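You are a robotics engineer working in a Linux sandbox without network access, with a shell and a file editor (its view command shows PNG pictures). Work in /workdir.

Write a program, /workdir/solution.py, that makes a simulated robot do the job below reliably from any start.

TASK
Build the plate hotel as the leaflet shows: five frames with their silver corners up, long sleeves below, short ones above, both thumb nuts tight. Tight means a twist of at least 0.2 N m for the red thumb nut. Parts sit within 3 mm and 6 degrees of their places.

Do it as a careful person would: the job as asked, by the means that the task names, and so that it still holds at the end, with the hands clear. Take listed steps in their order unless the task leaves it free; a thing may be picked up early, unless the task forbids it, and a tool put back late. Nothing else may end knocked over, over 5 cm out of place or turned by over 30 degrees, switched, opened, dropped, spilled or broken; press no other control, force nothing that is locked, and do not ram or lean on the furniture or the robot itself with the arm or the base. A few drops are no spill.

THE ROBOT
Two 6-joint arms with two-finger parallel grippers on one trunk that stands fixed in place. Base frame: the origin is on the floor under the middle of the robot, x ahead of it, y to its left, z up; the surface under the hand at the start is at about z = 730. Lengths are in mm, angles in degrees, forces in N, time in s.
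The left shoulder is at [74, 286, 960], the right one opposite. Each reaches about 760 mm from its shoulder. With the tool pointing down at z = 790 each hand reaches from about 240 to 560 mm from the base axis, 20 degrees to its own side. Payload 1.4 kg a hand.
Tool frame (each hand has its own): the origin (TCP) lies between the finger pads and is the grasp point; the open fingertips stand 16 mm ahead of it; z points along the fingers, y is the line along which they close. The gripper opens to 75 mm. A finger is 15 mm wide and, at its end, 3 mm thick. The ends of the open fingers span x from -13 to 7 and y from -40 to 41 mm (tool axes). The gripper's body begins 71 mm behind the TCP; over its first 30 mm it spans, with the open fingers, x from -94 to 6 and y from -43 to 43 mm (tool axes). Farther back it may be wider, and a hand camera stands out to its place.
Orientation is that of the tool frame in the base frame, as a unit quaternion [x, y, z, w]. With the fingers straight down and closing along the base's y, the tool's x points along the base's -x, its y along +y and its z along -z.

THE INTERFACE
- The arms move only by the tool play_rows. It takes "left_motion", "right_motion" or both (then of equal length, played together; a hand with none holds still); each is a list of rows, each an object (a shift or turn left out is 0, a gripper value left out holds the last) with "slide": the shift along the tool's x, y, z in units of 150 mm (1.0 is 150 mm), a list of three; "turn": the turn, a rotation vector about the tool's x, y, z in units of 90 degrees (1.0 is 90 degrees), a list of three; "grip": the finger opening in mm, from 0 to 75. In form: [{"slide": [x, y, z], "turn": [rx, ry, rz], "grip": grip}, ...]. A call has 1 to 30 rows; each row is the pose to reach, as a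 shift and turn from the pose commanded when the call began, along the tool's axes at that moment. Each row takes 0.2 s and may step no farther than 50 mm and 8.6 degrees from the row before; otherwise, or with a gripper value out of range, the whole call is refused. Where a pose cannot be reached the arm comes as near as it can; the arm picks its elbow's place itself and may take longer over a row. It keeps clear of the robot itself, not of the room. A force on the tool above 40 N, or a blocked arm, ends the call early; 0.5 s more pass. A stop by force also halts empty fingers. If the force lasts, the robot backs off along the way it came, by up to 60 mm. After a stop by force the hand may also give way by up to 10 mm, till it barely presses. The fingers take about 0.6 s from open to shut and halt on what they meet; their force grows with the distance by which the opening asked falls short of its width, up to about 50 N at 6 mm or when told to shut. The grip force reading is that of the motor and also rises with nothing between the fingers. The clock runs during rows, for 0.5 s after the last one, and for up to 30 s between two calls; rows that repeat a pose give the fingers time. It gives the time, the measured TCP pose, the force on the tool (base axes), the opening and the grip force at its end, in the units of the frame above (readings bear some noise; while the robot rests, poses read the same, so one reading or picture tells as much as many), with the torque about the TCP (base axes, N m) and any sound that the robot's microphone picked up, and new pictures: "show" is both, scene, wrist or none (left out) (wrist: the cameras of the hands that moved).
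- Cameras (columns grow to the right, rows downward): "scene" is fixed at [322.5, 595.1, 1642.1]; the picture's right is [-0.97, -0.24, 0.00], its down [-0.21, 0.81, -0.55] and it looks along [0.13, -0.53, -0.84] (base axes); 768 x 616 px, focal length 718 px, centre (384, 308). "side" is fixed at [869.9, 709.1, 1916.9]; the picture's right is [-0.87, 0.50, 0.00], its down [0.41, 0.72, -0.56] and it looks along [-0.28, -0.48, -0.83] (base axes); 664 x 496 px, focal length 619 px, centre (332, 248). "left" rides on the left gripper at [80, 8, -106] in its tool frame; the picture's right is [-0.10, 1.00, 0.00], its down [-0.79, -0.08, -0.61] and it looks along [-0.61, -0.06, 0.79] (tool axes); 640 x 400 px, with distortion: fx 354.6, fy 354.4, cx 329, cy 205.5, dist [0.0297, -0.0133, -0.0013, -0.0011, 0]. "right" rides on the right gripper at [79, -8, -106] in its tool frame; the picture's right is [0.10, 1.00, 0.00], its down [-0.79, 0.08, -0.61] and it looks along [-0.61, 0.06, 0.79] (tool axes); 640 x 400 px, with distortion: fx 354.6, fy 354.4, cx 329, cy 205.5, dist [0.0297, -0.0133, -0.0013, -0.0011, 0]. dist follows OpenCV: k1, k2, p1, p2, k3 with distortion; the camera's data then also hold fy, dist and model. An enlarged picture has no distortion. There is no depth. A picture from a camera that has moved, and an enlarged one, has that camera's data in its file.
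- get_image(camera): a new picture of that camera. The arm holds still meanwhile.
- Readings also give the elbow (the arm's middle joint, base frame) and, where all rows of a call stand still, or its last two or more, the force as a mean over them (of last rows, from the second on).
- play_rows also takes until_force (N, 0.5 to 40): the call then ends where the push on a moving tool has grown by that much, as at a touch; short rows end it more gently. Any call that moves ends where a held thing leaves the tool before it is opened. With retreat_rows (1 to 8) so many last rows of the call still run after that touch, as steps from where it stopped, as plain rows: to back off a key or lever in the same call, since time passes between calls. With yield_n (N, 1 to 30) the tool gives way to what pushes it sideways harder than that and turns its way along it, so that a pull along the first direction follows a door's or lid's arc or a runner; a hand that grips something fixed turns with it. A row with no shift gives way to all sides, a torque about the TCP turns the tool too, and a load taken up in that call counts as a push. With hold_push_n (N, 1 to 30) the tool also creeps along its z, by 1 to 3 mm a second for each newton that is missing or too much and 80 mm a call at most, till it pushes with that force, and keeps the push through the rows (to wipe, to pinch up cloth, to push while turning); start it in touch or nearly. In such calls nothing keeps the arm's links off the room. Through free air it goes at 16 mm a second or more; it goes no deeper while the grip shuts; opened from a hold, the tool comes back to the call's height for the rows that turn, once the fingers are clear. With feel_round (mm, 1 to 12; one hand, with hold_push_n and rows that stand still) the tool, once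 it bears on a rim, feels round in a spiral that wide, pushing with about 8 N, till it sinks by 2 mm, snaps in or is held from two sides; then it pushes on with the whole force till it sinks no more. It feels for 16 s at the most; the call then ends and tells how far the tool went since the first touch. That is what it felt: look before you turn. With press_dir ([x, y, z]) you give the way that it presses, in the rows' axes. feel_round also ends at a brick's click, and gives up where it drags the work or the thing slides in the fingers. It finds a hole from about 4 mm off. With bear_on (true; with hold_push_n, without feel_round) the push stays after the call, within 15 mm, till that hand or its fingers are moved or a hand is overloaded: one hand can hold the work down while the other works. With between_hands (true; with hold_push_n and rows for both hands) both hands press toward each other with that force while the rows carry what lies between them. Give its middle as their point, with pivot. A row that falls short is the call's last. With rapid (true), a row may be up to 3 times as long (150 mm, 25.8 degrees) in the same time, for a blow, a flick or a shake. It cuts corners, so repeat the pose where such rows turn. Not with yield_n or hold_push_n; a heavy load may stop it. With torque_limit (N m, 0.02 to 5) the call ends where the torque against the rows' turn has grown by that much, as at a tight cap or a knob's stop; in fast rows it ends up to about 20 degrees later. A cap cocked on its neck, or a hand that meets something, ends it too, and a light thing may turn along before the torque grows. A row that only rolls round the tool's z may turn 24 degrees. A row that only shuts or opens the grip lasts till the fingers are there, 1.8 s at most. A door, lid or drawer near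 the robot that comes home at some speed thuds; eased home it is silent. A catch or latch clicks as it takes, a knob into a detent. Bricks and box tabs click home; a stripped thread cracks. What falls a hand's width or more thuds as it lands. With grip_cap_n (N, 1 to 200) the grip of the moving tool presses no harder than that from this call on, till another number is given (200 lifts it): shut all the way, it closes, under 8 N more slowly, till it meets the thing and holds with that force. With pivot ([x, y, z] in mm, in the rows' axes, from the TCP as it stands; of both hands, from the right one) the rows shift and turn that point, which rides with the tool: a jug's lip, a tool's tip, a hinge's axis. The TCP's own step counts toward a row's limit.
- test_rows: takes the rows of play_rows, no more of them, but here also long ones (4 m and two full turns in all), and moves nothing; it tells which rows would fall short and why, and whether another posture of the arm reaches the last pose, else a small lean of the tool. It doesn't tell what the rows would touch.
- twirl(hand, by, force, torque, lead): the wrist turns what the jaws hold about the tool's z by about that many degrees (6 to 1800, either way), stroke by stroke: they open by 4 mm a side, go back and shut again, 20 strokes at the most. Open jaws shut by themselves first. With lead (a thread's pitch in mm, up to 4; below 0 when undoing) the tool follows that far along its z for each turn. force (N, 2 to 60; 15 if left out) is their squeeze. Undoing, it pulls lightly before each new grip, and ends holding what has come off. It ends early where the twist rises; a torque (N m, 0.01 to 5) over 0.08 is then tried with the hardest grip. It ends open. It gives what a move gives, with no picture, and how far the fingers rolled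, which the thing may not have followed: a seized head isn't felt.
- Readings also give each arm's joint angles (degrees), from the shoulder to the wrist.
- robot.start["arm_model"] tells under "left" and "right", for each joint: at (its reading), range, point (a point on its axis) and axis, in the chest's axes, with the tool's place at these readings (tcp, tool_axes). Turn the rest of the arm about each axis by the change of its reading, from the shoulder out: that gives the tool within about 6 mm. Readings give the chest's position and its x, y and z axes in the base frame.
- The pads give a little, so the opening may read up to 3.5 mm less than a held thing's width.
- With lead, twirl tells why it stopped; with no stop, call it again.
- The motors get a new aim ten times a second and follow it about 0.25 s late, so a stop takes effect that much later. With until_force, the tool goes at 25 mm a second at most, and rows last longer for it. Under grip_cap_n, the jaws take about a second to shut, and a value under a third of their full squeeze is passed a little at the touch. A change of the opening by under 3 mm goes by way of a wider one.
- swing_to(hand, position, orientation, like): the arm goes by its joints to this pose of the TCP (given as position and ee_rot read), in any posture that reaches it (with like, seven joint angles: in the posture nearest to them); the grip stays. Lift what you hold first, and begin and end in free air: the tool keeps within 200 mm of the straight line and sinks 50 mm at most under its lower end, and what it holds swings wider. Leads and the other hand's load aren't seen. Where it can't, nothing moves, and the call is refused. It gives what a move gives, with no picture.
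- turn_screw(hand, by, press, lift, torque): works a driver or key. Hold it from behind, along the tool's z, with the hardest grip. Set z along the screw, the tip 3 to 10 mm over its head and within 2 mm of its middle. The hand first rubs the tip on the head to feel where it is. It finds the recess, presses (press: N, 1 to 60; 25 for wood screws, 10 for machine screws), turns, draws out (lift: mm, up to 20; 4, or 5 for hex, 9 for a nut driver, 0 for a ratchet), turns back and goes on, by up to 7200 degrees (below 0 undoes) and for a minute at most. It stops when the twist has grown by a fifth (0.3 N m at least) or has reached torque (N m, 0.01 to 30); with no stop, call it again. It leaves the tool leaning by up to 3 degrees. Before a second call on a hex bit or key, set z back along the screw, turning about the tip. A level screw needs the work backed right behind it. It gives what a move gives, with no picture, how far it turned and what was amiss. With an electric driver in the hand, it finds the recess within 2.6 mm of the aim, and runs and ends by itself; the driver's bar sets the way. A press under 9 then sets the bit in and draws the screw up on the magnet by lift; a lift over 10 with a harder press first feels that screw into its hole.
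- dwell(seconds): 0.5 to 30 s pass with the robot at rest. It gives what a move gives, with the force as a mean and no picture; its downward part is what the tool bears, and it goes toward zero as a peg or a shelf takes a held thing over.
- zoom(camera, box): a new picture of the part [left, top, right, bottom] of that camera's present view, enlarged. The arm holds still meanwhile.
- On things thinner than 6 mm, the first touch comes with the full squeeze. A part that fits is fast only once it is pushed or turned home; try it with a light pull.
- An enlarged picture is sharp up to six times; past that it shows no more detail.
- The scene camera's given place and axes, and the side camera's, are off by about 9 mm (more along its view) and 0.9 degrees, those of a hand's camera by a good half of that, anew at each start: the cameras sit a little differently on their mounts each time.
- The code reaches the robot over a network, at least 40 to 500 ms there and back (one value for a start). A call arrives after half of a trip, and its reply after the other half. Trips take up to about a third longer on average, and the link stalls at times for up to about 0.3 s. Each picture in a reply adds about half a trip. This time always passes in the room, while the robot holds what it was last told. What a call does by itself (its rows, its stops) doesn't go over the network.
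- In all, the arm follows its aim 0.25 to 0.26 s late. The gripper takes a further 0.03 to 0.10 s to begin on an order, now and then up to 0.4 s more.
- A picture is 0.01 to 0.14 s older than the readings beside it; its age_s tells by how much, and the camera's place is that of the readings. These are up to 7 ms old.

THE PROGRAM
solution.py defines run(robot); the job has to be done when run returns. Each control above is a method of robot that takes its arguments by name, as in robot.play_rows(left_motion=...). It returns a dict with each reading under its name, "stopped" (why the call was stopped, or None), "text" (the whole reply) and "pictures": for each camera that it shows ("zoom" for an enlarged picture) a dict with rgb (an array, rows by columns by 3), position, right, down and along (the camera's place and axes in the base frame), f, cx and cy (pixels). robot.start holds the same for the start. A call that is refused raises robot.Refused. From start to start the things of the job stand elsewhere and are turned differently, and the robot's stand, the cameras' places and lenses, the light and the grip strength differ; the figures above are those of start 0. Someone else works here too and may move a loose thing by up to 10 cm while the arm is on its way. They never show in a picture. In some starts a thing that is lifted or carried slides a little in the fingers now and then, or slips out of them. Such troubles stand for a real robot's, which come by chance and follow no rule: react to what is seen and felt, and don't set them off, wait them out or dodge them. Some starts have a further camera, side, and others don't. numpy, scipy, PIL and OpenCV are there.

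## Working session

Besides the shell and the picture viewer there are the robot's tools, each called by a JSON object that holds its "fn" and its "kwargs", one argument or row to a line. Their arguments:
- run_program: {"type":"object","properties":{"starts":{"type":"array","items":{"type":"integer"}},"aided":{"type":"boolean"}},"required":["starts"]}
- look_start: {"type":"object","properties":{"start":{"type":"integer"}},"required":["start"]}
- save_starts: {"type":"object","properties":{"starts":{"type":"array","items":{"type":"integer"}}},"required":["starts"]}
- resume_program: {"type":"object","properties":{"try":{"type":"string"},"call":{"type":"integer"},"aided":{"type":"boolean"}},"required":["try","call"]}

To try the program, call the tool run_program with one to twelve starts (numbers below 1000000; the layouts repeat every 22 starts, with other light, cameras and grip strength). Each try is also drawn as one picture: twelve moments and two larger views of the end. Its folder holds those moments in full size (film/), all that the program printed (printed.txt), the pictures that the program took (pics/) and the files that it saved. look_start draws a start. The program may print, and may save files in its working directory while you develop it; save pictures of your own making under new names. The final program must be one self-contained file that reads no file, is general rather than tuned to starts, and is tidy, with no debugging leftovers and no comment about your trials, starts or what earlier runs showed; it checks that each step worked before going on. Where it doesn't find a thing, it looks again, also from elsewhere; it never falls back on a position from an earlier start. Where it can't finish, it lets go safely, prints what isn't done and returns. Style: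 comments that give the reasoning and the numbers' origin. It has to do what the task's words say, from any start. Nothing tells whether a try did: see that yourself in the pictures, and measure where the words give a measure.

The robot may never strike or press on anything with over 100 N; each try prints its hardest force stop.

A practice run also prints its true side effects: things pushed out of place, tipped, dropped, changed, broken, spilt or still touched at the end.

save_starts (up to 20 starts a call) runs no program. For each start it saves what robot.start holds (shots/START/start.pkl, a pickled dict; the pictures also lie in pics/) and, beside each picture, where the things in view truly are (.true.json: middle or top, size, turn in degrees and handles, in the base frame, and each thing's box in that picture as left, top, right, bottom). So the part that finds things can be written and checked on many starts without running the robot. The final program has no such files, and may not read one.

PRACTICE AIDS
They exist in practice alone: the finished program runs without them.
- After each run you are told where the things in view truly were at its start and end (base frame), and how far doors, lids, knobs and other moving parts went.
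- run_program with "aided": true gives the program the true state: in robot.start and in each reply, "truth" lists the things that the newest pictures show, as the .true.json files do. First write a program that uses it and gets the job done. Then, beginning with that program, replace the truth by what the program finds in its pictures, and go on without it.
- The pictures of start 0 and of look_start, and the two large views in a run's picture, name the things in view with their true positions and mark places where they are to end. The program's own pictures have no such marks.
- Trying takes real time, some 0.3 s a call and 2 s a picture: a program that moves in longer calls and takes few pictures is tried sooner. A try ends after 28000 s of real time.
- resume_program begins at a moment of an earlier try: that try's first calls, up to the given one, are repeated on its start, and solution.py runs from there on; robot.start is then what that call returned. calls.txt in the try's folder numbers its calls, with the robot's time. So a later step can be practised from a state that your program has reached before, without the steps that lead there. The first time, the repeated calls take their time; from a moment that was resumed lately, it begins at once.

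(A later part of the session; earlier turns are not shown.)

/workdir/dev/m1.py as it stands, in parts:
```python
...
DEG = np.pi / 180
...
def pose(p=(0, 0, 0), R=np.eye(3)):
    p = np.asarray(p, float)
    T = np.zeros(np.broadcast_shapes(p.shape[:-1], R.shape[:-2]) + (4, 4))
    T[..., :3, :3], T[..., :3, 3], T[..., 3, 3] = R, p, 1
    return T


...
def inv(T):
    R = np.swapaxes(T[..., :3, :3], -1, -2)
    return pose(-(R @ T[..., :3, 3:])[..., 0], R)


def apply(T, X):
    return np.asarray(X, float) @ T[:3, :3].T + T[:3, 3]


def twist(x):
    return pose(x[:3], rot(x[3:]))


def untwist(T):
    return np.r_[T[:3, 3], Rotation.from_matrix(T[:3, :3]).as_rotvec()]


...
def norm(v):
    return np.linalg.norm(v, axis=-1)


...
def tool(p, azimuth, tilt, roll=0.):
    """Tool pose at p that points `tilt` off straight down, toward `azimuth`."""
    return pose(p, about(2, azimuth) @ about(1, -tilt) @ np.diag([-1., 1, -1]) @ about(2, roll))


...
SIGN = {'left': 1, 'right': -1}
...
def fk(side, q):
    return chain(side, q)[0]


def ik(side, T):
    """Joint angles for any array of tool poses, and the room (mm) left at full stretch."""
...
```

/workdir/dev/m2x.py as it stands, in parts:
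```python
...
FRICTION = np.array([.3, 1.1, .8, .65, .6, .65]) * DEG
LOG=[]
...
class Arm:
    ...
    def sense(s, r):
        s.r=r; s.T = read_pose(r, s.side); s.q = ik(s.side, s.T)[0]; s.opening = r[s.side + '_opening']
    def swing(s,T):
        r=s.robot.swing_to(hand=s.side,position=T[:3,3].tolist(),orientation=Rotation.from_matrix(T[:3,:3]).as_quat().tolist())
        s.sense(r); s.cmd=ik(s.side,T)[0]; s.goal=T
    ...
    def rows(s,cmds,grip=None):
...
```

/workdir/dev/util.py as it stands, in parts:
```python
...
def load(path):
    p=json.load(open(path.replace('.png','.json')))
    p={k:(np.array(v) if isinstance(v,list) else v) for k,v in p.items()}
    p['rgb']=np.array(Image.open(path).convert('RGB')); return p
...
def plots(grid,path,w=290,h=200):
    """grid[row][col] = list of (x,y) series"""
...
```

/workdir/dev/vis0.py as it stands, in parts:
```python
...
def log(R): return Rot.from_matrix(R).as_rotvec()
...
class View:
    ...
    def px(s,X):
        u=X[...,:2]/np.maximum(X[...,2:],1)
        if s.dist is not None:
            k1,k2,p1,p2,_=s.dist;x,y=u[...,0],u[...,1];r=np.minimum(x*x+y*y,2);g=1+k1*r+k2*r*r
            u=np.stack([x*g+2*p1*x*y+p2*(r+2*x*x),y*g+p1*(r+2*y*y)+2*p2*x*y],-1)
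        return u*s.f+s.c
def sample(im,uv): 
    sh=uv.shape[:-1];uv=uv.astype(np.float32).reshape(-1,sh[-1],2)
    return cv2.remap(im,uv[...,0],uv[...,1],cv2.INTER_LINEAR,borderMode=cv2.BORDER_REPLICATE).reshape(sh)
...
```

```bash
cd /workdir; cat > dev/a7.py <<'EOF'
import sys;sys.path.insert(0,'/workdir/dev')
from m1 import *
import pickle,glob,collections
np.set_printoptions(precision=2,suppress=True,linewidth=200)
S=collections.defaultdict(list)
for f in sorted(glob.glob(sys.argv[1]+'*/log.pkl')):
    last='';
    for k,l in enumerate(pickle.load(open(f,'rb'))):
        if 'goal' not in l: continue
        t=l['tag']
        if not t.startswith('settle'): last=t
        else: t=last+t
        e=untwist(inv(fk(l['side'],l['goal']))@fk(l['side'],l['q']))
        S[t].append(np.r_[norm(e[:3]),norm(e[3:])/DEG,(l['q']-l['goal'])/DEG])
        if f.endswith('start9/log.pkl') and 20<k<60: print('%-14s'%t,'want',(l['goal']-l['q0'])/DEG,'err',(l['q']-l['goal'])/DEG,'cmd-q',(l['cmd']-l['q'])/DEG,'%.1f'%norm(e[:3]))
for t,v in S.items(): v=np.array(v);print('%-14s'%t,len(v),np.sqrt((v**2).mean(0)),np.median(v[:,0]))
EOF
python3 dev/a7.py runs/009
```

```text
smallsettle2   want [ 0.06 -0.2   0.24 -0.14  0.24  0.27] err [ 0.08  0.04 -0.11 -0.02 -0.08  0.19] cmd-q [ 0.16 -1.17  0.66 -0.75  0.74  0.58] 1.2
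smallsettle3   want [-0.08 -0.04  0.11  0.02  0.08 -0.19] err [-0.1   0.07  0.06 -0.23  0.05 -0.13] cmd-q [-0.33 -1.2   0.58 -0.54  0.67 -0.55] 1.1
down           want [ 0.1   1.4   1.07 -2.37 -0.05  0.13] err [ 0.23 -0.08 -0.05  0.04 -0.04  0.22] cmd-q [ 0.    1.12  0.64 -0.79 -0.48  0.5 ] 2.0
down           want [-0.23  1.66  1.05 -2.63  0.04 -0.22] err [-0.27  0.03  0.35 -0.31 -0.27 -0.21] cmd-q [-0.24  1.07  0.29 -0.48 -0.25 -0.5 ] 2.3
down           want [ 0.27  1.65  0.53 -2.26  0.27  0.21] err [ 0.06  0.22 -0.63  0.57  0.19  0.02] cmd-q [ 0.24  0.86  0.98 -1.11  0.52  0.73] 1.6
big            want [ -5.44  -9.51 -22.01  30.72  -2.63  -5.5 ] err [-0.1  -0.28 -0.23 -0.64 -0.13  0.25] cmd-q [-0.25 -1.01 -0.51  0.94 -0.52 -0.81] 5.4
bigsettle0     want [ 0.1   0.28  0.23  0.64  0.13 -0.25] err [ 0.23  0.04  0.43  0.16  0.18 -0.16] cmd-q [ 0.1   1.09  0.61  0.66  0.48 -0.6 ] 4.0
bigsettle1     want [-0.23 -0.04 -0.43 -0.16 -0.18  0.16] err [-0.14  0.22 -0.13  0.05 -0.18  0.  ] cmd-q [-0.32  0.91 -0.78 -0.66 -0.5   0.66] 1.0
bigsettle2     want [ 0.14 -0.22  0.13 -0.05  0.18 -0.  ] err [ 0.13  0.23 -0.29  0.11  0.02  0.1 ] cmd-q [ 0.13 -1.33  1.09 -0.73  0.64  0.56] 1.2
bigsettle3     want [-0.13 -0.23  0.29 -0.11 -0.02 -0.1 ] err [-0.29  0.14  0.14 -0.03 -0.05 -0.29] cmd-q [-0.16 -1.42  0.89 -0.62  0.71 -0.35] 2.8
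small          want [ 0.04 -0.63  0.74 -0.38 -0.05  0.06] err [ 0.02  0.06  0.04  0.18 -0.01  0.13] cmd-q [-0.22 -1.46  0.88 -0.8  -0.55  0.77] 1.2
smallsettle0   want [-0.02 -0.06 -0.04 -0.18  0.01 -0.13] err [ 0.03 -0.34  0.59 -0.33  0.02  0.13] cmd-q [-0.23 -1.1   0.32 -0.43 -0.58 -0.64] 1.4
smallsettle1   want [-0.03  0.34 -0.59  0.33 -0.02 -0.13] err [ 0.01 -0.12  0.47 -0.1  -0.15  0.03] cmd-q [-0.2   1.15 -1.19  0.9  -0.41 -0.64] 2.5
smallsettle2   want [-0.01  0.12 -0.47  0.1   0.15 -0.03] err [ 0.    0.22 -0.17  0.22  0.07 -0.02] cmd-q [-0.2   0.91 -0.92  0.66  0.58 -0.59] 0.8
smallsettle3   want [-0.   -0.22  0.17 -0.22 -0.07  0.02] err [ 0.05  0.09 -0.09  0.15 -0.04 -0.07] cmd-q [-0.25 -1.34  0.73 -0.74 -0.57 -0.54] 0.5
small          want [ 0.07 -0.3  -0.12  0.28  0.09  0.19] err [ 0.16  0.08 -0.11  0.17 -0.02 -0.09] cmd-q [ 0.23 -1.4  -0.78  0.42  0.64  0.76] 1.1
smallsettle0   want [-0.16 -0.08  0.11 -0.17  0.02  0.09] err [-0.12 -0.18  0.02 -0.13  0.15  0.29] cmd-q [-0.22 -1.2   0.77 -0.72  0.47  0.45] 1.7
smallsettle1   want [ 0.12  0.18 -0.02  0.13 -0.15 -0.29] err [ 0.11 -0.05  0.08 -0.01 -0.19 -0.34] cmd-q [ 0.25  1.01  0.72  0.57 -0.37 -0.46] 1.1
smallsettle2   want [-0.11  0.05 -0.08  0.01  0.19  0.34] err [-0.14 -0.07  0.08  0.15  0.21  0.16] cmd-q [-0.19  1.08 -0.9   0.4   0.58  0.61] 1.8
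smallsettle3   want [ 0.14  0.07 -0.08 -0.15 -0.21 -0.16] err [ 0.24  0.19 -0.37  0.11  0.03 -0.03] cmd-q [ 0.14  0.87 -0.51 -0.85 -0.61 -0.63] 2.1
down           want [-0.24  0.24  2.58 -2.75 -0.03  0.03] err [-0.05 -0.03  0.22  0.08 -0.12 -0.28] cmd-q [-0.31  0.95  0.79 -0.91 -0.46 -0.37] 1.8
down           want [ 0.05  0.58  1.86 -2.71  0.12  0.28] err [-0.13  0.13 -0.28  0.2   0.04  0.44] cmd-q [-0.23  0.81  1.11 -1.09  0.56  0.23] 1.0
down           want [ 0.13  0.53  2.23 -2.81 -0.04 -0.44] err [ 0.14 -0.18  0.48 -0.61  0.24 -0.65] cmd-q [ 0.1   1.01  0.58 -0.44  0.36 -0.34] 0.7
big            want [  0.02 -16.78  16.67   0.12  -9.05 -18.37] err [ 0.09 -0.51 -0.01  0.17  0.15  0.43] cmd-q [-0.01 -0.71  0.68  0.57 -0.78 -0.9 ] 2.6
bigsettle0     want [-0.09  0.51  0.01 -0.17 -0.15 -0.43] err [-0.12  0.73  0.07  0.06 -0.04 -0.23] cmd-q [-0.35  0.66  0.6  -0.76 -0.71 -0.58] 4.5
bigsettle1     want [ 0.12 -0.73 -0.07 -0.06  0.04  0.23] err [ 0.05 -0.34 -0.23  0.03 -0.35 -0.09] cmd-q [ 0.18 -1.05 -0.69 -0.78 -0.4   0.76] 3.5
bigsettle2     want [-0.05  0.34  0.23 -0.03  0.35  0.09] err [ 0.1   0.3   0.15 -0.07 -0.06  0.23] cmd-q [ 0.13  0.78  0.72 -0.68  0.54  0.52] 2.6
bigsettle3     want [-0.1  -0.3  -0.15  0.07  0.06 -0.23] err [-0.21 -0.18 -0.25  0.33  0.1  -0.1 ] cmd-q [-0.2  -1.18 -0.6   0.2   0.42 -0.64] 2.5
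small          want [ 0.26  0.66  0.12 -0.68 -0.08  0.15] err [ 0.09  0.4   0.14 -0.15 -0.17  0.25] cmd-q [ 0.26  0.58  0.81 -0.88 -0.58  0.39] 3.0
smallsettle0   want [-0.09 -0.4  -0.14  0.15  0.17 -0.25] err [-0.12 -0.4   0.1  -0.31  0.43 -0.08] cmd-q [-0.2  -1.14 -0.87  0.7   0.15 -0.78] 3.0
smallsettle1   want [ 0.12  0.4  -0.1   0.31 -0.43  0.08] err [ 0.09  0.46 -0.09  0.15 -0.26 -0.2 ] cmd-q [ 0.29  0.53 -0.76  0.48 -0.7   0.71] 2.4
smallsettle2   want [-0.09 -0.46  0.09 -0.15  0.26  0.2 ] err [-0.17 -0.09 -0.06  0.19 -0.02  0.32] cmd-q [-0.13 -1.49  0.89 -0.98  0.46  0.35] 1.0
smallsettle3   want [ 0.17  0.09  0.06 -0.19  0.02 -0.32] err [ 0.1   0.13  0.25 -0.35  0.01 -0.36] cmd-q [ 0.34  0.56  0.63 -0.59  0.44 -0.53] 1.6
small          want [-0.3  -0.54  0.06  0.46 -0.09  0.18] err [ 0.07 -0.64 -0.05 -0.12  0.05  0.21] cmd-q [-0.31 -0.97  0.73  0.75 -0.79  0.49] 4.0
smallsettle0   want [-0.07  0.64  0.05  0.12 -0.05 -0.21] err [-0.09  0.42  0.07  0.02 -0.26 -0.04] cmd-q [-0.21  0.67  0.61  0.71 -0.48 -0.73] 2.8
smallsettle1   want [ 0.09 -0.42 -0.07 -0.02  0.26  0.04] err [ 0.22 -0.45 -0.08  0.33  0.04 -0.24] cmd-q [ 0.15 -0.99 -0.8   0.4   0.38 -0.53] 2.7
smallsettle2   want [-0.22  0.45  0.08 -0.33 -0.04  0.24] err [-0.1   0.2   0.26  0.03  0.07 -0.11] cmd-q [-0.31  0.92  0.53 -0.62  0.35  0.67] 3.1
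smallsettle3   want [ 0.1  -0.2  -0.26 -0.03 -0.07  0.11] err [ 0.13  0.19 -0.23 -0.04 -0.22  0.19] cmd-q [ 0.14 -1.43 -0.79 -0.55 -0.59  0.46] 2.0
down           want [-0.13  0.64  2.25 -2.82  0.22 -0.19] err [-0.23 -0.03  0.24 -0.07  0.21 -0.26] cmd-q [-0.18  0.84  0.53 -0.54  0.32 -0.5 ] 2.5
               12 [15.6   1.99  1.7   3.85  7.13  3.82  0.14  0.24] 11.791115472381392
big            36 [3.81 0.9  0.19 0.35 0.29 0.7  0.24 0.2 ] 3.5766569339276786
bigsettle0     36 [2.9  0.62 0.11 0.35 0.21 0.32 0.16 0.19] 2.5133501617673195
bigsettle1     36 [1.8  0.3  0.15 0.2  0.25 0.26 0.15 0.16] 1.3132059398398397
bigsettle2     36 [1.73 0.36 0.12 0.19 0.22 0.23 0.16 0.21] 1.4196037358483953
bigsettle3     36 [1.95 0.35 0.12 0.18 0.26 0.23 0.15 0.17] 1.5441110779851401
small          72 [2.1  0.42 0.13 0.26 0.27 0.25 0.15 0.18] 1.5759311600300128
smallsettle0   72 [2.06 0.42 0.13 0.25 0.25 0.23 0.18 0.19] 1.607551594291566
smallsettle1   70 [1.97 0.38 0.11 0.22 0.23 0.2  0.16 0.16] 1.4907793602450432
smallsettle2   70 [1.92 0.36 0.14 0.19 0.24 0.23 0.14 0.21] 1.430527568306462
smallsettle3   70 [1.79 0.36 0.13 0.17 0.23 0.19 0.17 0.21] 1.4054188172352395
down           108 [1.53 0.34 0.14 0.17 0.27 0.28 0.16 0.21] 1.3395540327862105
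```

```bash
cd /workdir; cat > dev/a8.py <<'EOF'
import sys;sys.path.insert(0,'/workdir/dev')
from m1 import *
import pickle,lib0
from util import plots
np.set_printoptions(precision=2,suppress=True,linewidth=200)
G=[]
for S in (4,26,20):
    out=[o for o in pickle.load(open(f'dev/cal{S}.pkl','rb')) if o[0]=='ramp']
    Q=[]
    for tag,cp,cR,r,r0,Tr,Tf,H,good in out:
        T=pose(*lib0.pose(r,'left'));he=inv(T)@Tr
        if not Q: D=inv(Tf)@inv(Tr)
        Q.append([ik('left',pose(cp,cR))[0],ik('left',T)[0],ik('left',inv(D)@inv(Tf)@inv(he))[0],ik('left',pose(*lib0.pose(r0,'left')))[0]])
    Q=np.array(Q)/DEG;k=np.arange(len(Q))
    G.append([[(k,Q[:,1,j]-Q[:,0,j]),(k,Q[:,2,j]-Q[:,0,j]),(k,Q[:,3,j]-Q[:,0,j])] for j in range(6)])
plots(G,'dev/m1.png',w=290,h=260)
EOF
python3 dev/a8.py
```

```text
(no output)
```

View /workdir/dev/m1.png

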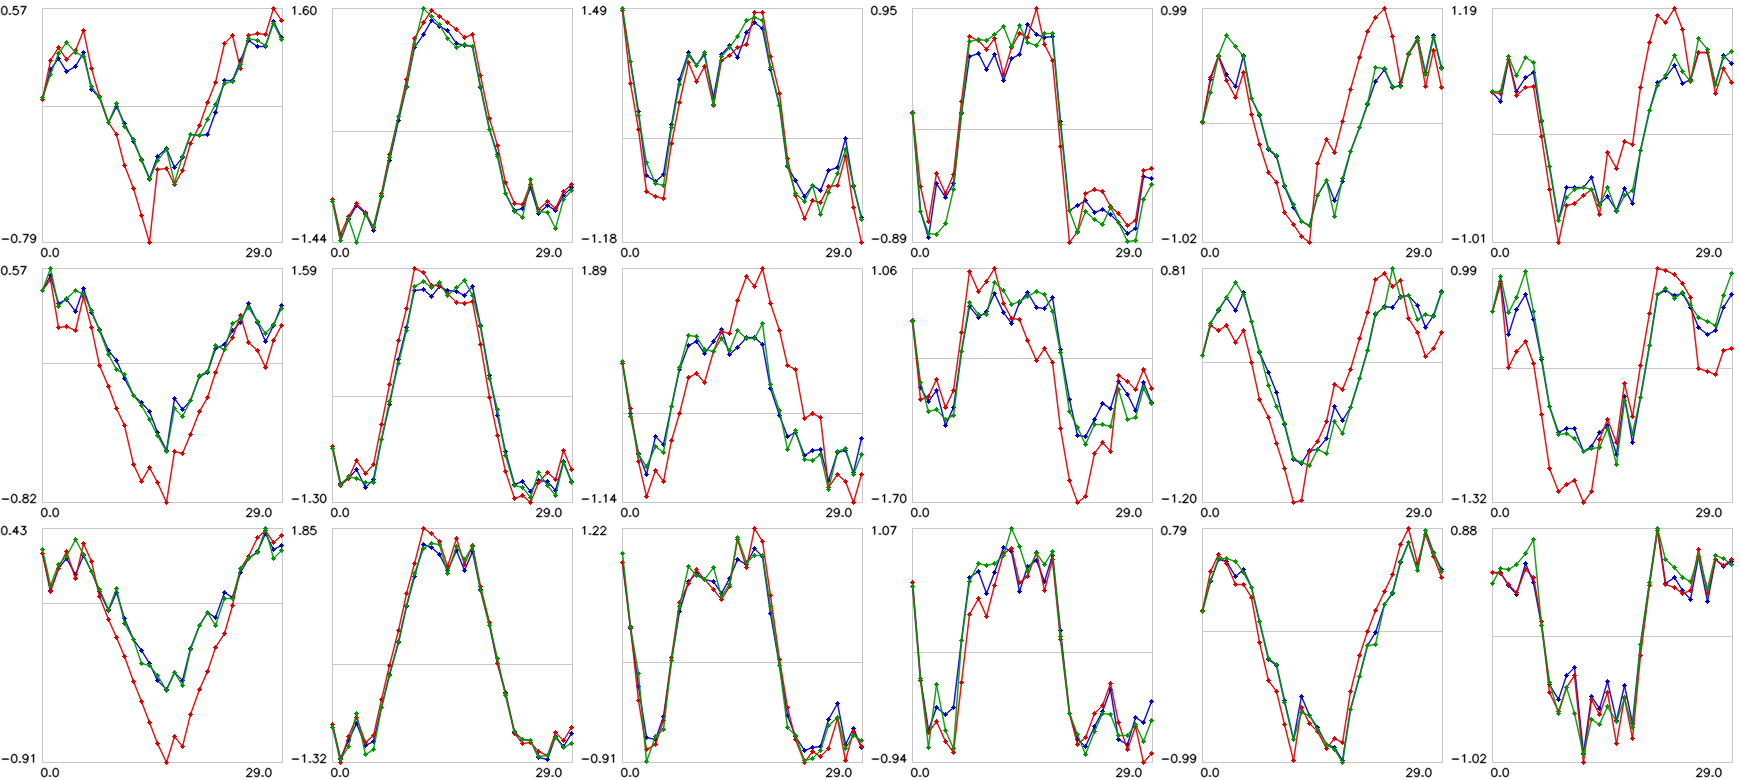

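```bash
cd /workdir; cat > dev/e6.py <<'EOF'

def run(robot):
    A=Arm(robot,'left'),Arm(robot,'right')
    for a in A: a.swing(tool([400,260*SIGN[a.side],960],0,25*DEG))
    q0=[a.cmd.copy() for a in A]
    def play(tag,offs):
        kw={a.side+'_motion':a.rows([q+o for o in offs]) for a,q in zip(A,q0)}
        r=robot.play_rows(**kw)
        for a,q in zip(A,q0): a.cmd=q+offs[-1];a.sense(r)
        LOG.append((tag,r['t'],np.array(offs),[a.q-q for a,q in zip(A,q0)]))
    o=np.ones(6)*DEG;w=FRICTION
    play('pre',[-2*o]);play('pre',[-o]);play('pre',[0*o]);play('pre',[w+.5*o])
    for k in range(40): play('ramp',[w+.5*o+.05*k*o])
    for k in range(10): play('edge',[w+2.5*o])
    for k in range(10): play('mid',[2.5*o])
    rng=np.random.default_rng(0)
    for k in range(24):
        c=rng.uniform(-1,1,6)*DEG
        play('dither',[c+(-1)**j*w*f for j,f in enumerate((1.6,1.5,1.3,1.15,1,.85,.7,.55,0))])
    c=0*o
    for k in range(48):
        s=1 if k//6%2 else -1
        play('pulse%d'%(k%6),[c+s*w*(.8+.2*(k%6)),c])
    pickle.dump(LOG,open('log.pkl','wb'))
EOF
cat dev/m1.py dev/m2x.py dev/e6.py > solution.py
```

```text
(no output)
```

{"fn": "run_program", "kwargs": {
  "starts": [9],
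  "aided": true
}}

```text
start 9: the program ran to its end; ended at 181 s after 138 calls; force stops 0; side effects: none; picture: runs/010_start9/film.png
truly, at the start (base frame, mm): hotel base middle [454.0, 6.0, 837.0], turned -90.0 degrees; plate frame middle [539.0, 243.0, 739.0], turned -85.0 degrees; long sleeve middle [552.0, -61.0, 750.0], turned 6.0 degrees; long sleeve middle [315.0, 80.0, 756.0], turned 40.0 degrees; plate frame middle [688.0, -276.0, 739.0], turned 72.0 degrees; long sleeve middle [582.0, 18.0, 750.0], turned 32.0 degrees; long sleeve middle [323.0, -147.0, 750.0], turned -149.0 degrees; plate frame middle [405.0, 304.0, 739.0], turned -86.0 degrees; short sleeve middle [367.0, -21.0, 742.0], turned -81.0 degrees; short sleeve middle [228.0, 103.0, 742.0], turned 135.0 degrees; plate frame middle [405.0, -220.0, 739.0], turned -89.0 degrees; short sleeve middle [259.0, -235.0, 742.0], turned 166.0 degrees; short sleeve middle [597.0, -61.0, 742.0], turned -68.0 degrees; plate frame middle [278.0, 267.0, 739.0], turned -85.0 degrees; red thumb nut middle [590.0, -124.0, 738.0], turned 159.0 degrees; red thumb nut middle [312.0, -202.0, 738.0], turned -153.0 degrees
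truly, at the end (base frame, mm): hotel base middle [454.0, 6.0, 837.0], turned -90.0 degrees; plate frame middle [539.0, 243.0, 739.0], turned -85.0 degrees; long sleeve middle [552.0, -61.0, 750.0], turned 6.0 degrees; long sleeve middle [315.0, 80.0, 756.0], turned 40.0 degrees; plate frame middle [688.0, -276.0, 739.0], turned 72.0 degrees; long sleeve middle [582.0, 18.0, 750.0], turned 32.0 degrees; long sleeve middle [323.0, -147.0, 750.0], turned -149.0 degrees; plate frame middle [405.0, 304.0, 739.0], turned -86.0 degrees; short sleeve middle [367.0, -21.0, 742.0], turned -81.0 degrees; short sleeve middle [228.0, 103.0, 742.0], turned 135.0 degrees; plate frame middle [405.0, -220.0, 739.0], turned -89.0 degrees; short sleeve middle [259.0, -235.0, 742.0], turned 166.0 degrees; short sleeve middle [597.0, -61.0, 742.0], turned -68.0 degrees; plate frame middle [278.0, 267.0, 739.0], turned -85.0 degrees; red thumb nut middle [590.0, -124.0, 738.0], turned 159.0 degrees; red thumb nut middle [312.0, -202.0, 738.0], turned -153.0 degrees
```

```bash
cd /workdir; cat > dev/a9.py <<'EOF'
import sys;sys.path.insert(0,'/workdir/dev')
from m1 import *
import pickle
from util import plots
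np.set_printoptions(precision=2,suppress=True,linewidth=200)
L=pickle.load(open('runs/010_start9/log.pkl','rb'));G=[]
for tags in (('ramp','edge','mid'),('pulse',)):
    D=[l for l in L if l[0].startswith(tags)];k=np.arange(len(D));Q=np.array([l[3] for l in D])/DEG;C=np.array([l[2][0] for l in D])/DEG
    G.append([[(k,Q[:,0,j]),(k,Q[:,1,j])]+([(k,C[:,j])] if 'ramp' in tags else []) for j in range(6)])
D=[l for l in L if l[0]=='dither'];E=np.array([np.array(l[3])-l[2][-1] for l in D])/DEG;print(E.mean(0),E.std(0))
plots(G,'dev/m1.png',w=290,h=330)
EOF
python3 dev/a9.py
```

```text
[[-0.11  0.3   0.27 -0.29  0.06 -0.07]
 [-0.11  0.35 -0.54  0.65  0.1   0.01]] [[0.14 0.29 0.4  0.33 0.26 0.24]
 [0.16 0.33 0.29 0.29 0.23 0.23]]
```

View /workdir/dev/m1.png

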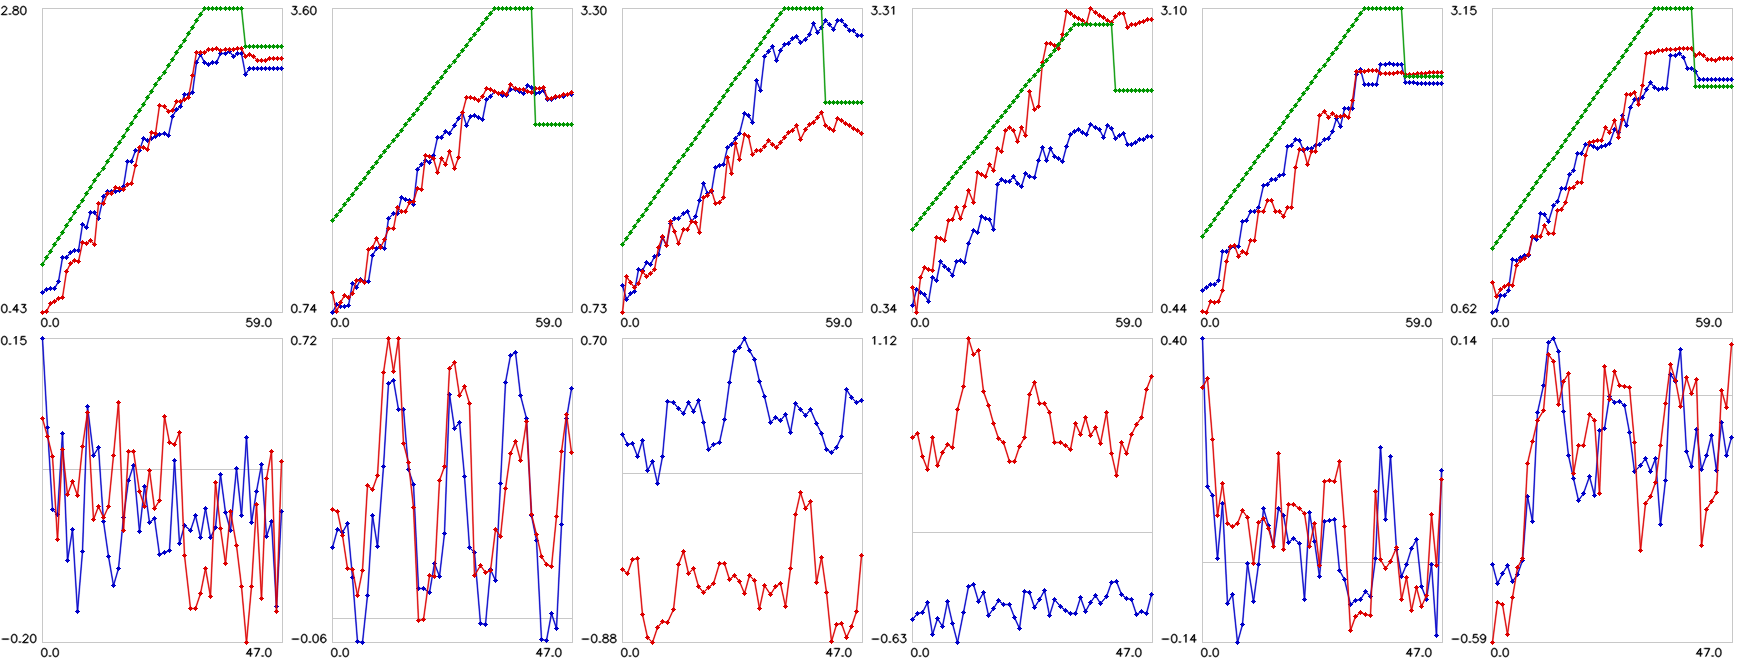

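```bash
cd /workdir; cat > dev/a8.py <<'EOF'
import sys;sys.path.insert(0,'/workdir/dev')
from m1 import *
import pickle,lib0
from util import plots
np.set_printoptions(precision=3,suppress=True,linewidth=200)
for S in (4,26,20):
    out=[o for o in pickle.load(open(f'dev/cal{S}.pkl','rb')) if o[0]=='ramp']
    Q=[];HE=[];X=[]
    for tag,cp,cR,r,r0,Tr,Tf,H,good in out:
        T=pose(*lib0.pose(r,'left'));he=inv(T)@Tr
        if not HE: he0=he;T0=T;D=inv(Tf)@inv(Tr)
        HE.append(untwist(inv(he0)@he))
        X.append([untwist(inv(T0)@pose(cp,cR)),untwist(inv(T0)@T),untwist(inv(T0)@inv(D)@inv(Tf)@inv(he0))])
    HE=np.array(HE);print(HE[:,:3].std(0),HE[:,3:].std(0)/DEG)
    X=np.array(X);X[...,3:]/=DEG
    d=np.diff(X,2,axis=0);print(' 2nd diff rms read',d[:,1].std(0),'cam',d[:,2].std(0),'read-cam',(d[:,1]-d[:,2]).std(0))
L=pickle.load(open('runs/010_start9/log.pkl','rb'))
q0=ik('left',tool([400,260,960],0,25*DEG))[0]
for l in L[30:64]: print(l[0],fk('left',q0+l[3][0])[:3,3],l[3][0]/DEG)
EOF
python3 dev/a8.py
```

```text
[0.167 0.15  0.115] [0.045 0.036 0.045]
 2nd diff rms read [3.37  0.646 2.025 0.26  0.762 0.304] cam [3.446 0.781 1.995 0.294 0.764 0.32 ] read-cam [0.31  0.707 0.651 0.131 0.121 0.163]
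[0.216 0.197 0.166] [0.047 0.056 0.028]
 2nd diff rms read [2.681 0.944 1.702 0.147 0.673 0.346] cam [2.544 1.043 1.818 0.212 0.656 0.351] read-cam [0.358 0.637 0.661 0.173 0.141 0.156]
[0.168 0.155 0.115] [0.044 0.055 0.047]
 2nd diff rms read [2.767 0.759 1.904 0.25  0.7   0.479] cam [2.608 0.749 1.951 0.262 0.673 0.402] read-cam [0.447 0.443 0.46  0.107 0.105 0.153]
ramp [383.2 268.3 934.5] [1.764 2.383 2.123 1.592 1.869 1.981]
ramp [383.2 268.4 934.4] [1.782 2.385 2.144 1.568 1.875 1.998]
ramp [382.4 268.5 933.8] [1.797 2.435 2.197 1.691 1.899 2.007]
ramp [382.3 268.6 933.7] [1.814 2.415 2.241 1.666 1.905 2.022]
ramp [381.5 268.7 932.5] [1.823 2.491 2.405 1.65  1.945 2.139]
ramp [380.8 268.6 932.1] [1.803 2.56  2.392 1.82  1.959 2.115]
ramp [380.6 269.4 932. ] [1.952 2.62  2.334 1.947 2.015 2.252]
ramp [379.4 269.4 931. ] [2.006 2.496 2.686 1.821 2.137 2.17 ]
ramp [379.3 269.9 930.9] [2.032 2.578 2.605 1.942 2.059 2.323]
ramp [378.2 270.1 929.5] [2.123 2.591 2.888 1.86  2.218 2.388]
ramp [378.1 270.1 929.4] [2.122 2.574 2.93  1.835 2.217 2.387]
ramp [378.  270.2 929.3] [2.138 2.555 2.974 1.81  2.222 2.402]
ramp [377.9 270.7 928.8] [2.371 2.744 2.858 1.96  2.519 2.472]
ramp [377.  271.1 928.2] [2.44  2.771 2.942 2.074 2.558 2.534]
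edge [376.6 271.1 927.7] [2.376 2.816 2.994 2.1   2.435 2.488]
edge [376.5 271.  927.8] [2.356 2.792 2.997 2.121 2.429 2.469]
edge [376.4 271.1 927.7] [2.373 2.774 3.04  2.096 2.434 2.485]
edge [376.4 271.1 927.6] [2.373 2.778 3.058 2.073 2.434 2.485]
edge [376.2 271.2 927.5] [2.442 2.832 3.011 2.169 2.609 2.759]
edge [376.2 271.2 927.4] [2.442 2.837 3.03  2.146 2.609 2.759]
edge [376.1 271.3 927.3] [2.459 2.818 3.073 2.121 2.614 2.775]
edge [375.9 271.1 927. ] [2.419 2.793 3.17  2.049 2.603 2.737]
edge [375.8 271.2 926.9] [2.448 2.873 3.093 2.159 2.603 2.649]
edge [375.7 271.2 926.8] [2.446 2.857 3.135 2.134 2.603 2.647]
mid [375.8 270.7 926.9] [2.281 2.792 3.193 2.038 2.45  2.621]
mid [375.9 270.9 927. ] [2.326 2.804 3.157 2.062 2.446 2.551]
mid [376.  270.9 927.1] [2.328 2.82  3.115 2.087 2.447 2.553]
mid [376.1 270.9 927.2] [2.325 2.737 3.196 1.977 2.437 2.552]
mid [376.1 270.9 927.2] [2.325 2.737 3.196 1.977 2.437 2.552]
mid [376.2 270.9 927.3] [2.326 2.754 3.154 2.001 2.437 2.553]
mid [376.3 270.9 927.4] [2.328 2.771 3.113 2.026 2.438 2.555]
mid [376.3 270.9 927.4] [2.328 2.771 3.113 2.026 2.438 2.555]
mid [376.4 270.9 927.5] [2.329 2.787 3.071 2.051 2.438 2.556]
mid [376.4 270.9 927.5] [2.329 2.787 3.071 2.051 2.438 2.556]
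```

```bash
cd /workdir; ls runs/009_start9/pics | head -20; python3 -c "
from PIL import Image
import numpy as np,glob
f=sorted(glob.glob('runs/009_start9/pics/*right.png'));print(f)
M=Image.new('RGB',(1920,900))
for i,p in enumerate([f[k] for k in (-6,-4,-3,-2)]):
    a=np.array(Image.open(p).convert('RGB')).astype(float)
    a=255*(a/255)**.55
    M.paste(Image.fromarray(a.astype('uint8')).crop((0,100,640,400)).resize((960,450),Image.LANCZOS),(960*(i%2),450*(i//2)))
M.save('dev/m1.png')"
```

```text
000_left.json
000_left.png
000_right.json
000_right.png
000_scene.json
000_scene.png
000_side.json
000_side.png
006_left.json
006_left.png
006_right.json
006_right.png
007_left.json
007_left.png
007_right.json
007_right.png
008_left.json
008_left.png
008_right.json
008_right.png
['runs/009_start9/pics/000_right.png', 'runs/009_start9/pics/006_right.png', 'runs/009_start9/pics/007_right.png', 'runs/009_start9/pics/008_right.png', 'runs/009_start9/pics/009_right.png', 'runs/009_start9/pics/011_right.png', 'runs/009_start9/pics/012_right.png']
```

View /workdir/dev/m1.png

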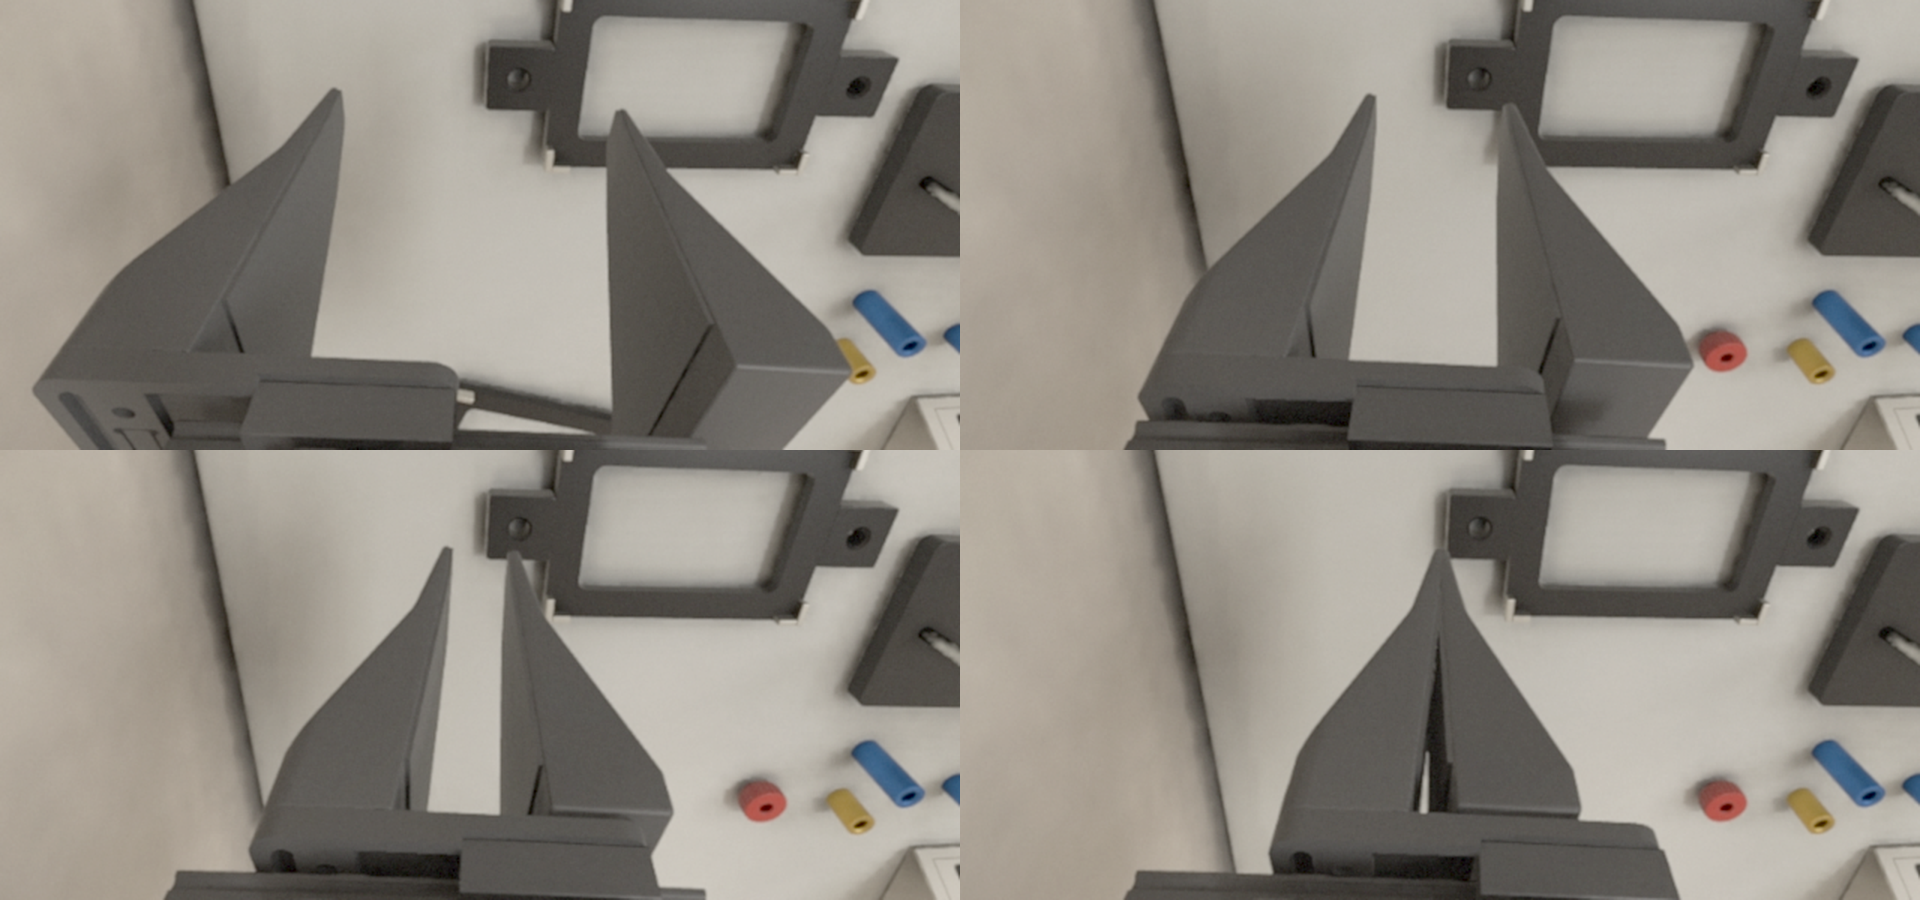

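```bash
cd /workdir; cat > dev/f1.py <<'EOF'
import sys;sys.path.insert(0,'/workdir/dev')
from m1 import *
import pickle,glob,json
from util import load
from vis0 import View,sample
from scipy.optimize import least_squares
from PIL import Image
np.set_printoptions(precision=2,suppress=True,linewidth=200)
def rp(r,s): return pose(r[s+'_position'],Rotation.from_quat(r[s+'_ee_rot']).as_matrix())
HE={}
for side in SIGN:
    L=[]
    for k in range(40):
        r=pickle.load(open(f'shots/{k}/start.pkl','rb'));L.append(inv(rp(r,side))@View(r['pictures'][side]).T)
    L=np.array(L);HE[side]=pose(L[:,:3,3].mean(0),Rotation.from_matrix(L[:,:3,:3]).mean().as_matrix())
    print(side,HE[side].round(4).tolist(),L[:,:3,3].std(0))
V=View(load('runs/009_start9/pics/006_right.png'))
obs=[(75,[(414.7,173.3),(404.7,195.3),(445.3,216.7),(552,322),(565.3,348)]),(15,[(342,168),(337,190),(362,210),(441,314.7),(448,340)])]
for i in range(5):
    s=least_squares(lambda X:np.concatenate([V.px(apply(inv(HE['right']),X+[0,g/2,0]))+.5-o[i] for g,o in obs]),np.zeros(3));print(s.x,s.cost)
pickle.dump(HE,open('dev/he.pkl','wb'))
EOF
python3 dev/f1.py
```

```text
left [[-0.0972, -0.787, -0.6092, 79.4492], [0.9953, -0.0769, -0.0595, 7.8709], [-0.0001, -0.6121, 0.7908, -106.5037], [0.0, 0.0, 0.0, 1.0]] [0.5  0.42 0.43]
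right [[0.0971, -0.7869, -0.6093, 79.4082], [0.9953, 0.0765, 0.0599, -7.7171], [-0.0005, -0.6123, 0.7906, -105.5253], [0.0, 0.0, 0.0, 1.0]] [0.4  0.45 0.32]
[ 4.35 -2.52 17.61] 0.12248603864167697
[-9.08 -3.02 20.79] 0.0007603297843416248
[ 3.14  3.95 -7.8 ] 0.03367386390999876
[  3.03  21.7  -49.49] 0.018288539282102174
[  2.44  21.84 -56.44] 0.24021951718942497
```

```bash
cd /workdir; cat > dev/f2.py <<'EOF'
import sys;sys.path.insert(0,'/workdir/dev')
from m1 import *
import pickle,glob,json
from util import load
from vis0 import View,sample
from scipy.optimize import least_squares
from PIL import Image
np.set_printoptions(precision=2,suppress=True,linewidth=200)
HE=pickle.load(open('dev/he.pkl','rb'))
VX=np.array([(6,0,16),(6,3,16),(5,6.8,-8),(5,24.5,-50),(5,24.7,-57),(-8,0,18),(-60,2,-45)],float)
ED=[(1,2,.15,.85,10),(2,3,.08,.92,16),(3,4,.25,.75,3),(5,6,.06,.8,16),(0,5,.2,.7,4),(0,1,.4,.6,2)]
def pts(VX,g):
    X,T=[],[]
    for a,b,t0,t1,n in ED:
        for t in np.linspace(t0,t1,n): X.append(VX[a]+(VX[b]-VX[a])*t);T.append((VX[b]-VX[a])*(1 if a<b and a!=5 and b!=5 else -1))
    X=np.array(X)+[0,g/2,0];T=np.array(T);T/=norm(T)[:,None];m=np.array([1,-1,1])
    return np.r_[X,X*m],np.r_[T,-T*m]
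def proj(V,C,VX,g):
    X,T=pts(VX,g);Ci=inv(C);uv=V.px(apply(Ci,X));d=V.px(apply(Ci,X+T))-uv;d/=norm(d)[:,None]
    return uv,np.c_[d[:,1],-d[:,0]]
G=[]
for d in sorted(glob.glob('runs/009_*')):
    gs=[l['r'] for l in pickle.load(open(d+'/log.pkl','rb')) if l['tag']=='grip']
    for side in SIGN:
        fs=sorted(glob.glob(d+f'/pics/*{side}.png'))[-6:]
        G.append((d[-7:],side,[(View(load(f)),r[side+'_opening']) for f,r in list(zip(fs,gs))[:4]]))
for k in range(40):
    if k in (9,11,21,2,3,7): continue
    r=pickle.load(open(f'shots/{k}/start.pkl','rb'))
    for side in SIGN: G.append((k,side,[(View(r['pictures'][side]),75)]))
xs=[]
for _,side,vs in G:
    V,g=vs[0];im=cv2.GaussianBlur(np.log(V.grey+30),(0,0),2);gy,gx=np.gradient(im);uv,n=proj(V,HE[side],VX,g);Y=apply(inv(HE[side]),pts(VX,g)[0])
    D=np.array([(a,b,c) for a in np.arange(-14,14.1,1) for b in np.arange(-14,14.1,1) for c in np.arange(-24,25,3)])
    uv=V.px(Y[None]-D[:,None]);sc=np.clip(sample(gx,uv)*n[:,0]+sample(gy,uv)*n[:,1],-.1,.1).mean(1);xs.append(np.r_[D[sc.argmax()],0,0,0])
    for V,g in vs: V.rgb=None
xs=np.array(xs);SG=np.array([4,4,8,.008,.008,.008])
for reach in (6,4,3,2,2):
    M=[]
    for (_,side,vs),x in zip(G,xs):
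        m=[]
        for V,g in vs:
            uv,n=proj(V,HE[side]@twist(x),VX,g);s=np.arange(-reach-1,reach+1.01,.25);P=sample(V.grey,uv[:,None]+s[None,:,None]*n[:,None]);Gr=P[:,8:]-P[:,:-8];i=Gr.argmax(1)
            m.append((uv+s[4:-4][i][:,None]*n,n,Gr.max(1)>10))
        M.append(m)
    def res(k,x,VX):
        _,side,vs=G[k];C=inv(HE[side]@twist(x))
        return np.concatenate([((V.px(apply(C,pts(VX,g)[0]))-goal)*n).sum(1)*ok for (V,g),(goal,n,ok) in zip(vs,M[k])])
    for it in range(2):
        N=21+6*len(G);H=np.zeros((N,N));b=np.zeros(N);R=[]
        for k in range(len(G)):
            r=res(k,xs[k],VX);J=np.stack([(res(k,xs[k],VX+e.reshape(7,3)*.01)-r)/.01 for e in np.eye(21)]+[(res(k,xs[k]+e*SG*.01,VX)-r)/.01 for e in np.eye(6)],1)
            w=1/(1+(r/(reach*.2))**2)/.4**2;i=np.r_[0:21,21+6*k:27+6*k];H[np.ix_(i,i)]+=J.T@(w[:,None]*J);b[i]-=J.T@(w*r);R.append(r)
        H+=np.diag(np.r_[np.ones(21)*.5,np.ones(N-21)]);b[21:]-=(xs/SG).ravel()
        d=np.linalg.solve(H,b);VX=VX+d[:21].reshape(7,3);xs=xs+d[21:].reshape(-1,6)*SG
    print(reach,np.median(abs(np.concatenate(R))))
print(VX);y=xs.copy();y[:,3:]/=DEG
for s in (0,1): print(y[s::2].mean(0),y[s::2].std(0))
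for k in range(12): print(G[k][:2],y[k],np.median(abs(R[k])))
print(np.array([np.mean(abs(r)<.6) for r in R]))
pickle.dump((VX,{(g[0],g[1]):x for g,x in zip(G,xs)}),open('dev/finger.pkl','wb'))
EOF
python3 dev/f2.py
```

```text
6 0.22071516044885414
4 0.12556168209475332
3 0.06567962312169347
2 0.03230107366957699
2 0.02574727602572474
[[  3.65   0.32  17.46]
 [  5.13   2.55  17.16]
 [  5.09   7.52 -10.44]
 [  5.39  24.69 -52.15]
 [  7.75  22.04 -71.78]
 [ -7.72  -0.44  14.97]
 [-60.15   2.69 -44.01]]
[ 0.59 -1.17  0.52 -0.05 -0.17  0.08] [3.36 2.79 7.37 0.33 0.29 0.35]
[-0.91  1.04 -0.57  0.04  0.09 -0.01] [3.48 3.08 5.12 0.3  0.27 0.32]
('start11', 'left') [ -6.17  -2.08 -20.74  -0.41   0.3    0.57] 0.0
('start11', 'right') [ 2.42  1.01  4.09  0.26 -0.02  0.27] 0.210971022484562
('_start2', 'left') [  2.43   2.   -10.1    0.05   0.29  -0.52] 0.018596002439283527
('_start2', 'right') [ 2.22  0.1   3.79 -0.41  0.15 -0.13] 0.033086002103110995
('start21', 'left') [-2.17  4.81  2.87 -0.03 -0.21 -0.11] 0.021235348956762393
('start21', 'right') [3.44 6.42 3.56 0.32 0.29 0.04] 0.02399423646361526
('_start3', 'left') [-4.18 -0.28 -7.25  0.07  0.58  0.6 ] 0.0
('_start3', 'right') [ 0.39  1.86 -0.26 -0.27  0.13 -0.41] 0.015462856460957042
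('_start7', 'left') [ 4.22 -3.81  4.39 -0.22 -0.62 -0.01] 0.048587053061840885
('_start7', 'right') [-1.24  1.02  3.26  0.07  0.05  0.33] 0.012256303061384585
('_start9', 'left') [-0.59 -5.76  0.28 -0.27 -0.34 -0.24] 0.04102621777607321
('_start9', 'right') [ 4.33  0.27 -3.18 -0.1  -0.26  0.58] 0.014018382883485026
[0.77 0.91 0.93 0.9  0.91 0.91 0.74 0.89 0.91 0.92 0.87 0.92 0.93 0.92 0.93 0.88 0.88 0.91 0.85 0.87 0.94 0.95 0.91 0.9  0.88 0.87 0.9  0.93 0.93 0.93 0.9  0.9  0.9  0.92 0.93 0.9  0.94 0.95 0.87
 0.91 0.92 0.94 0.85 0.85 0.92 0.92 0.88 0.92 0.91 0.92 0.94 0.86 0.87 0.89 0.91 0.89 0.89 0.91 0.94 0.9  0.9  0.92 0.93 0.93 0.93 0.97 0.92 0.91 0.9  0.89 0.85 0.9  0.9  0.89 0.88 0.94 0.91 0.88
 0.93 0.94]
```

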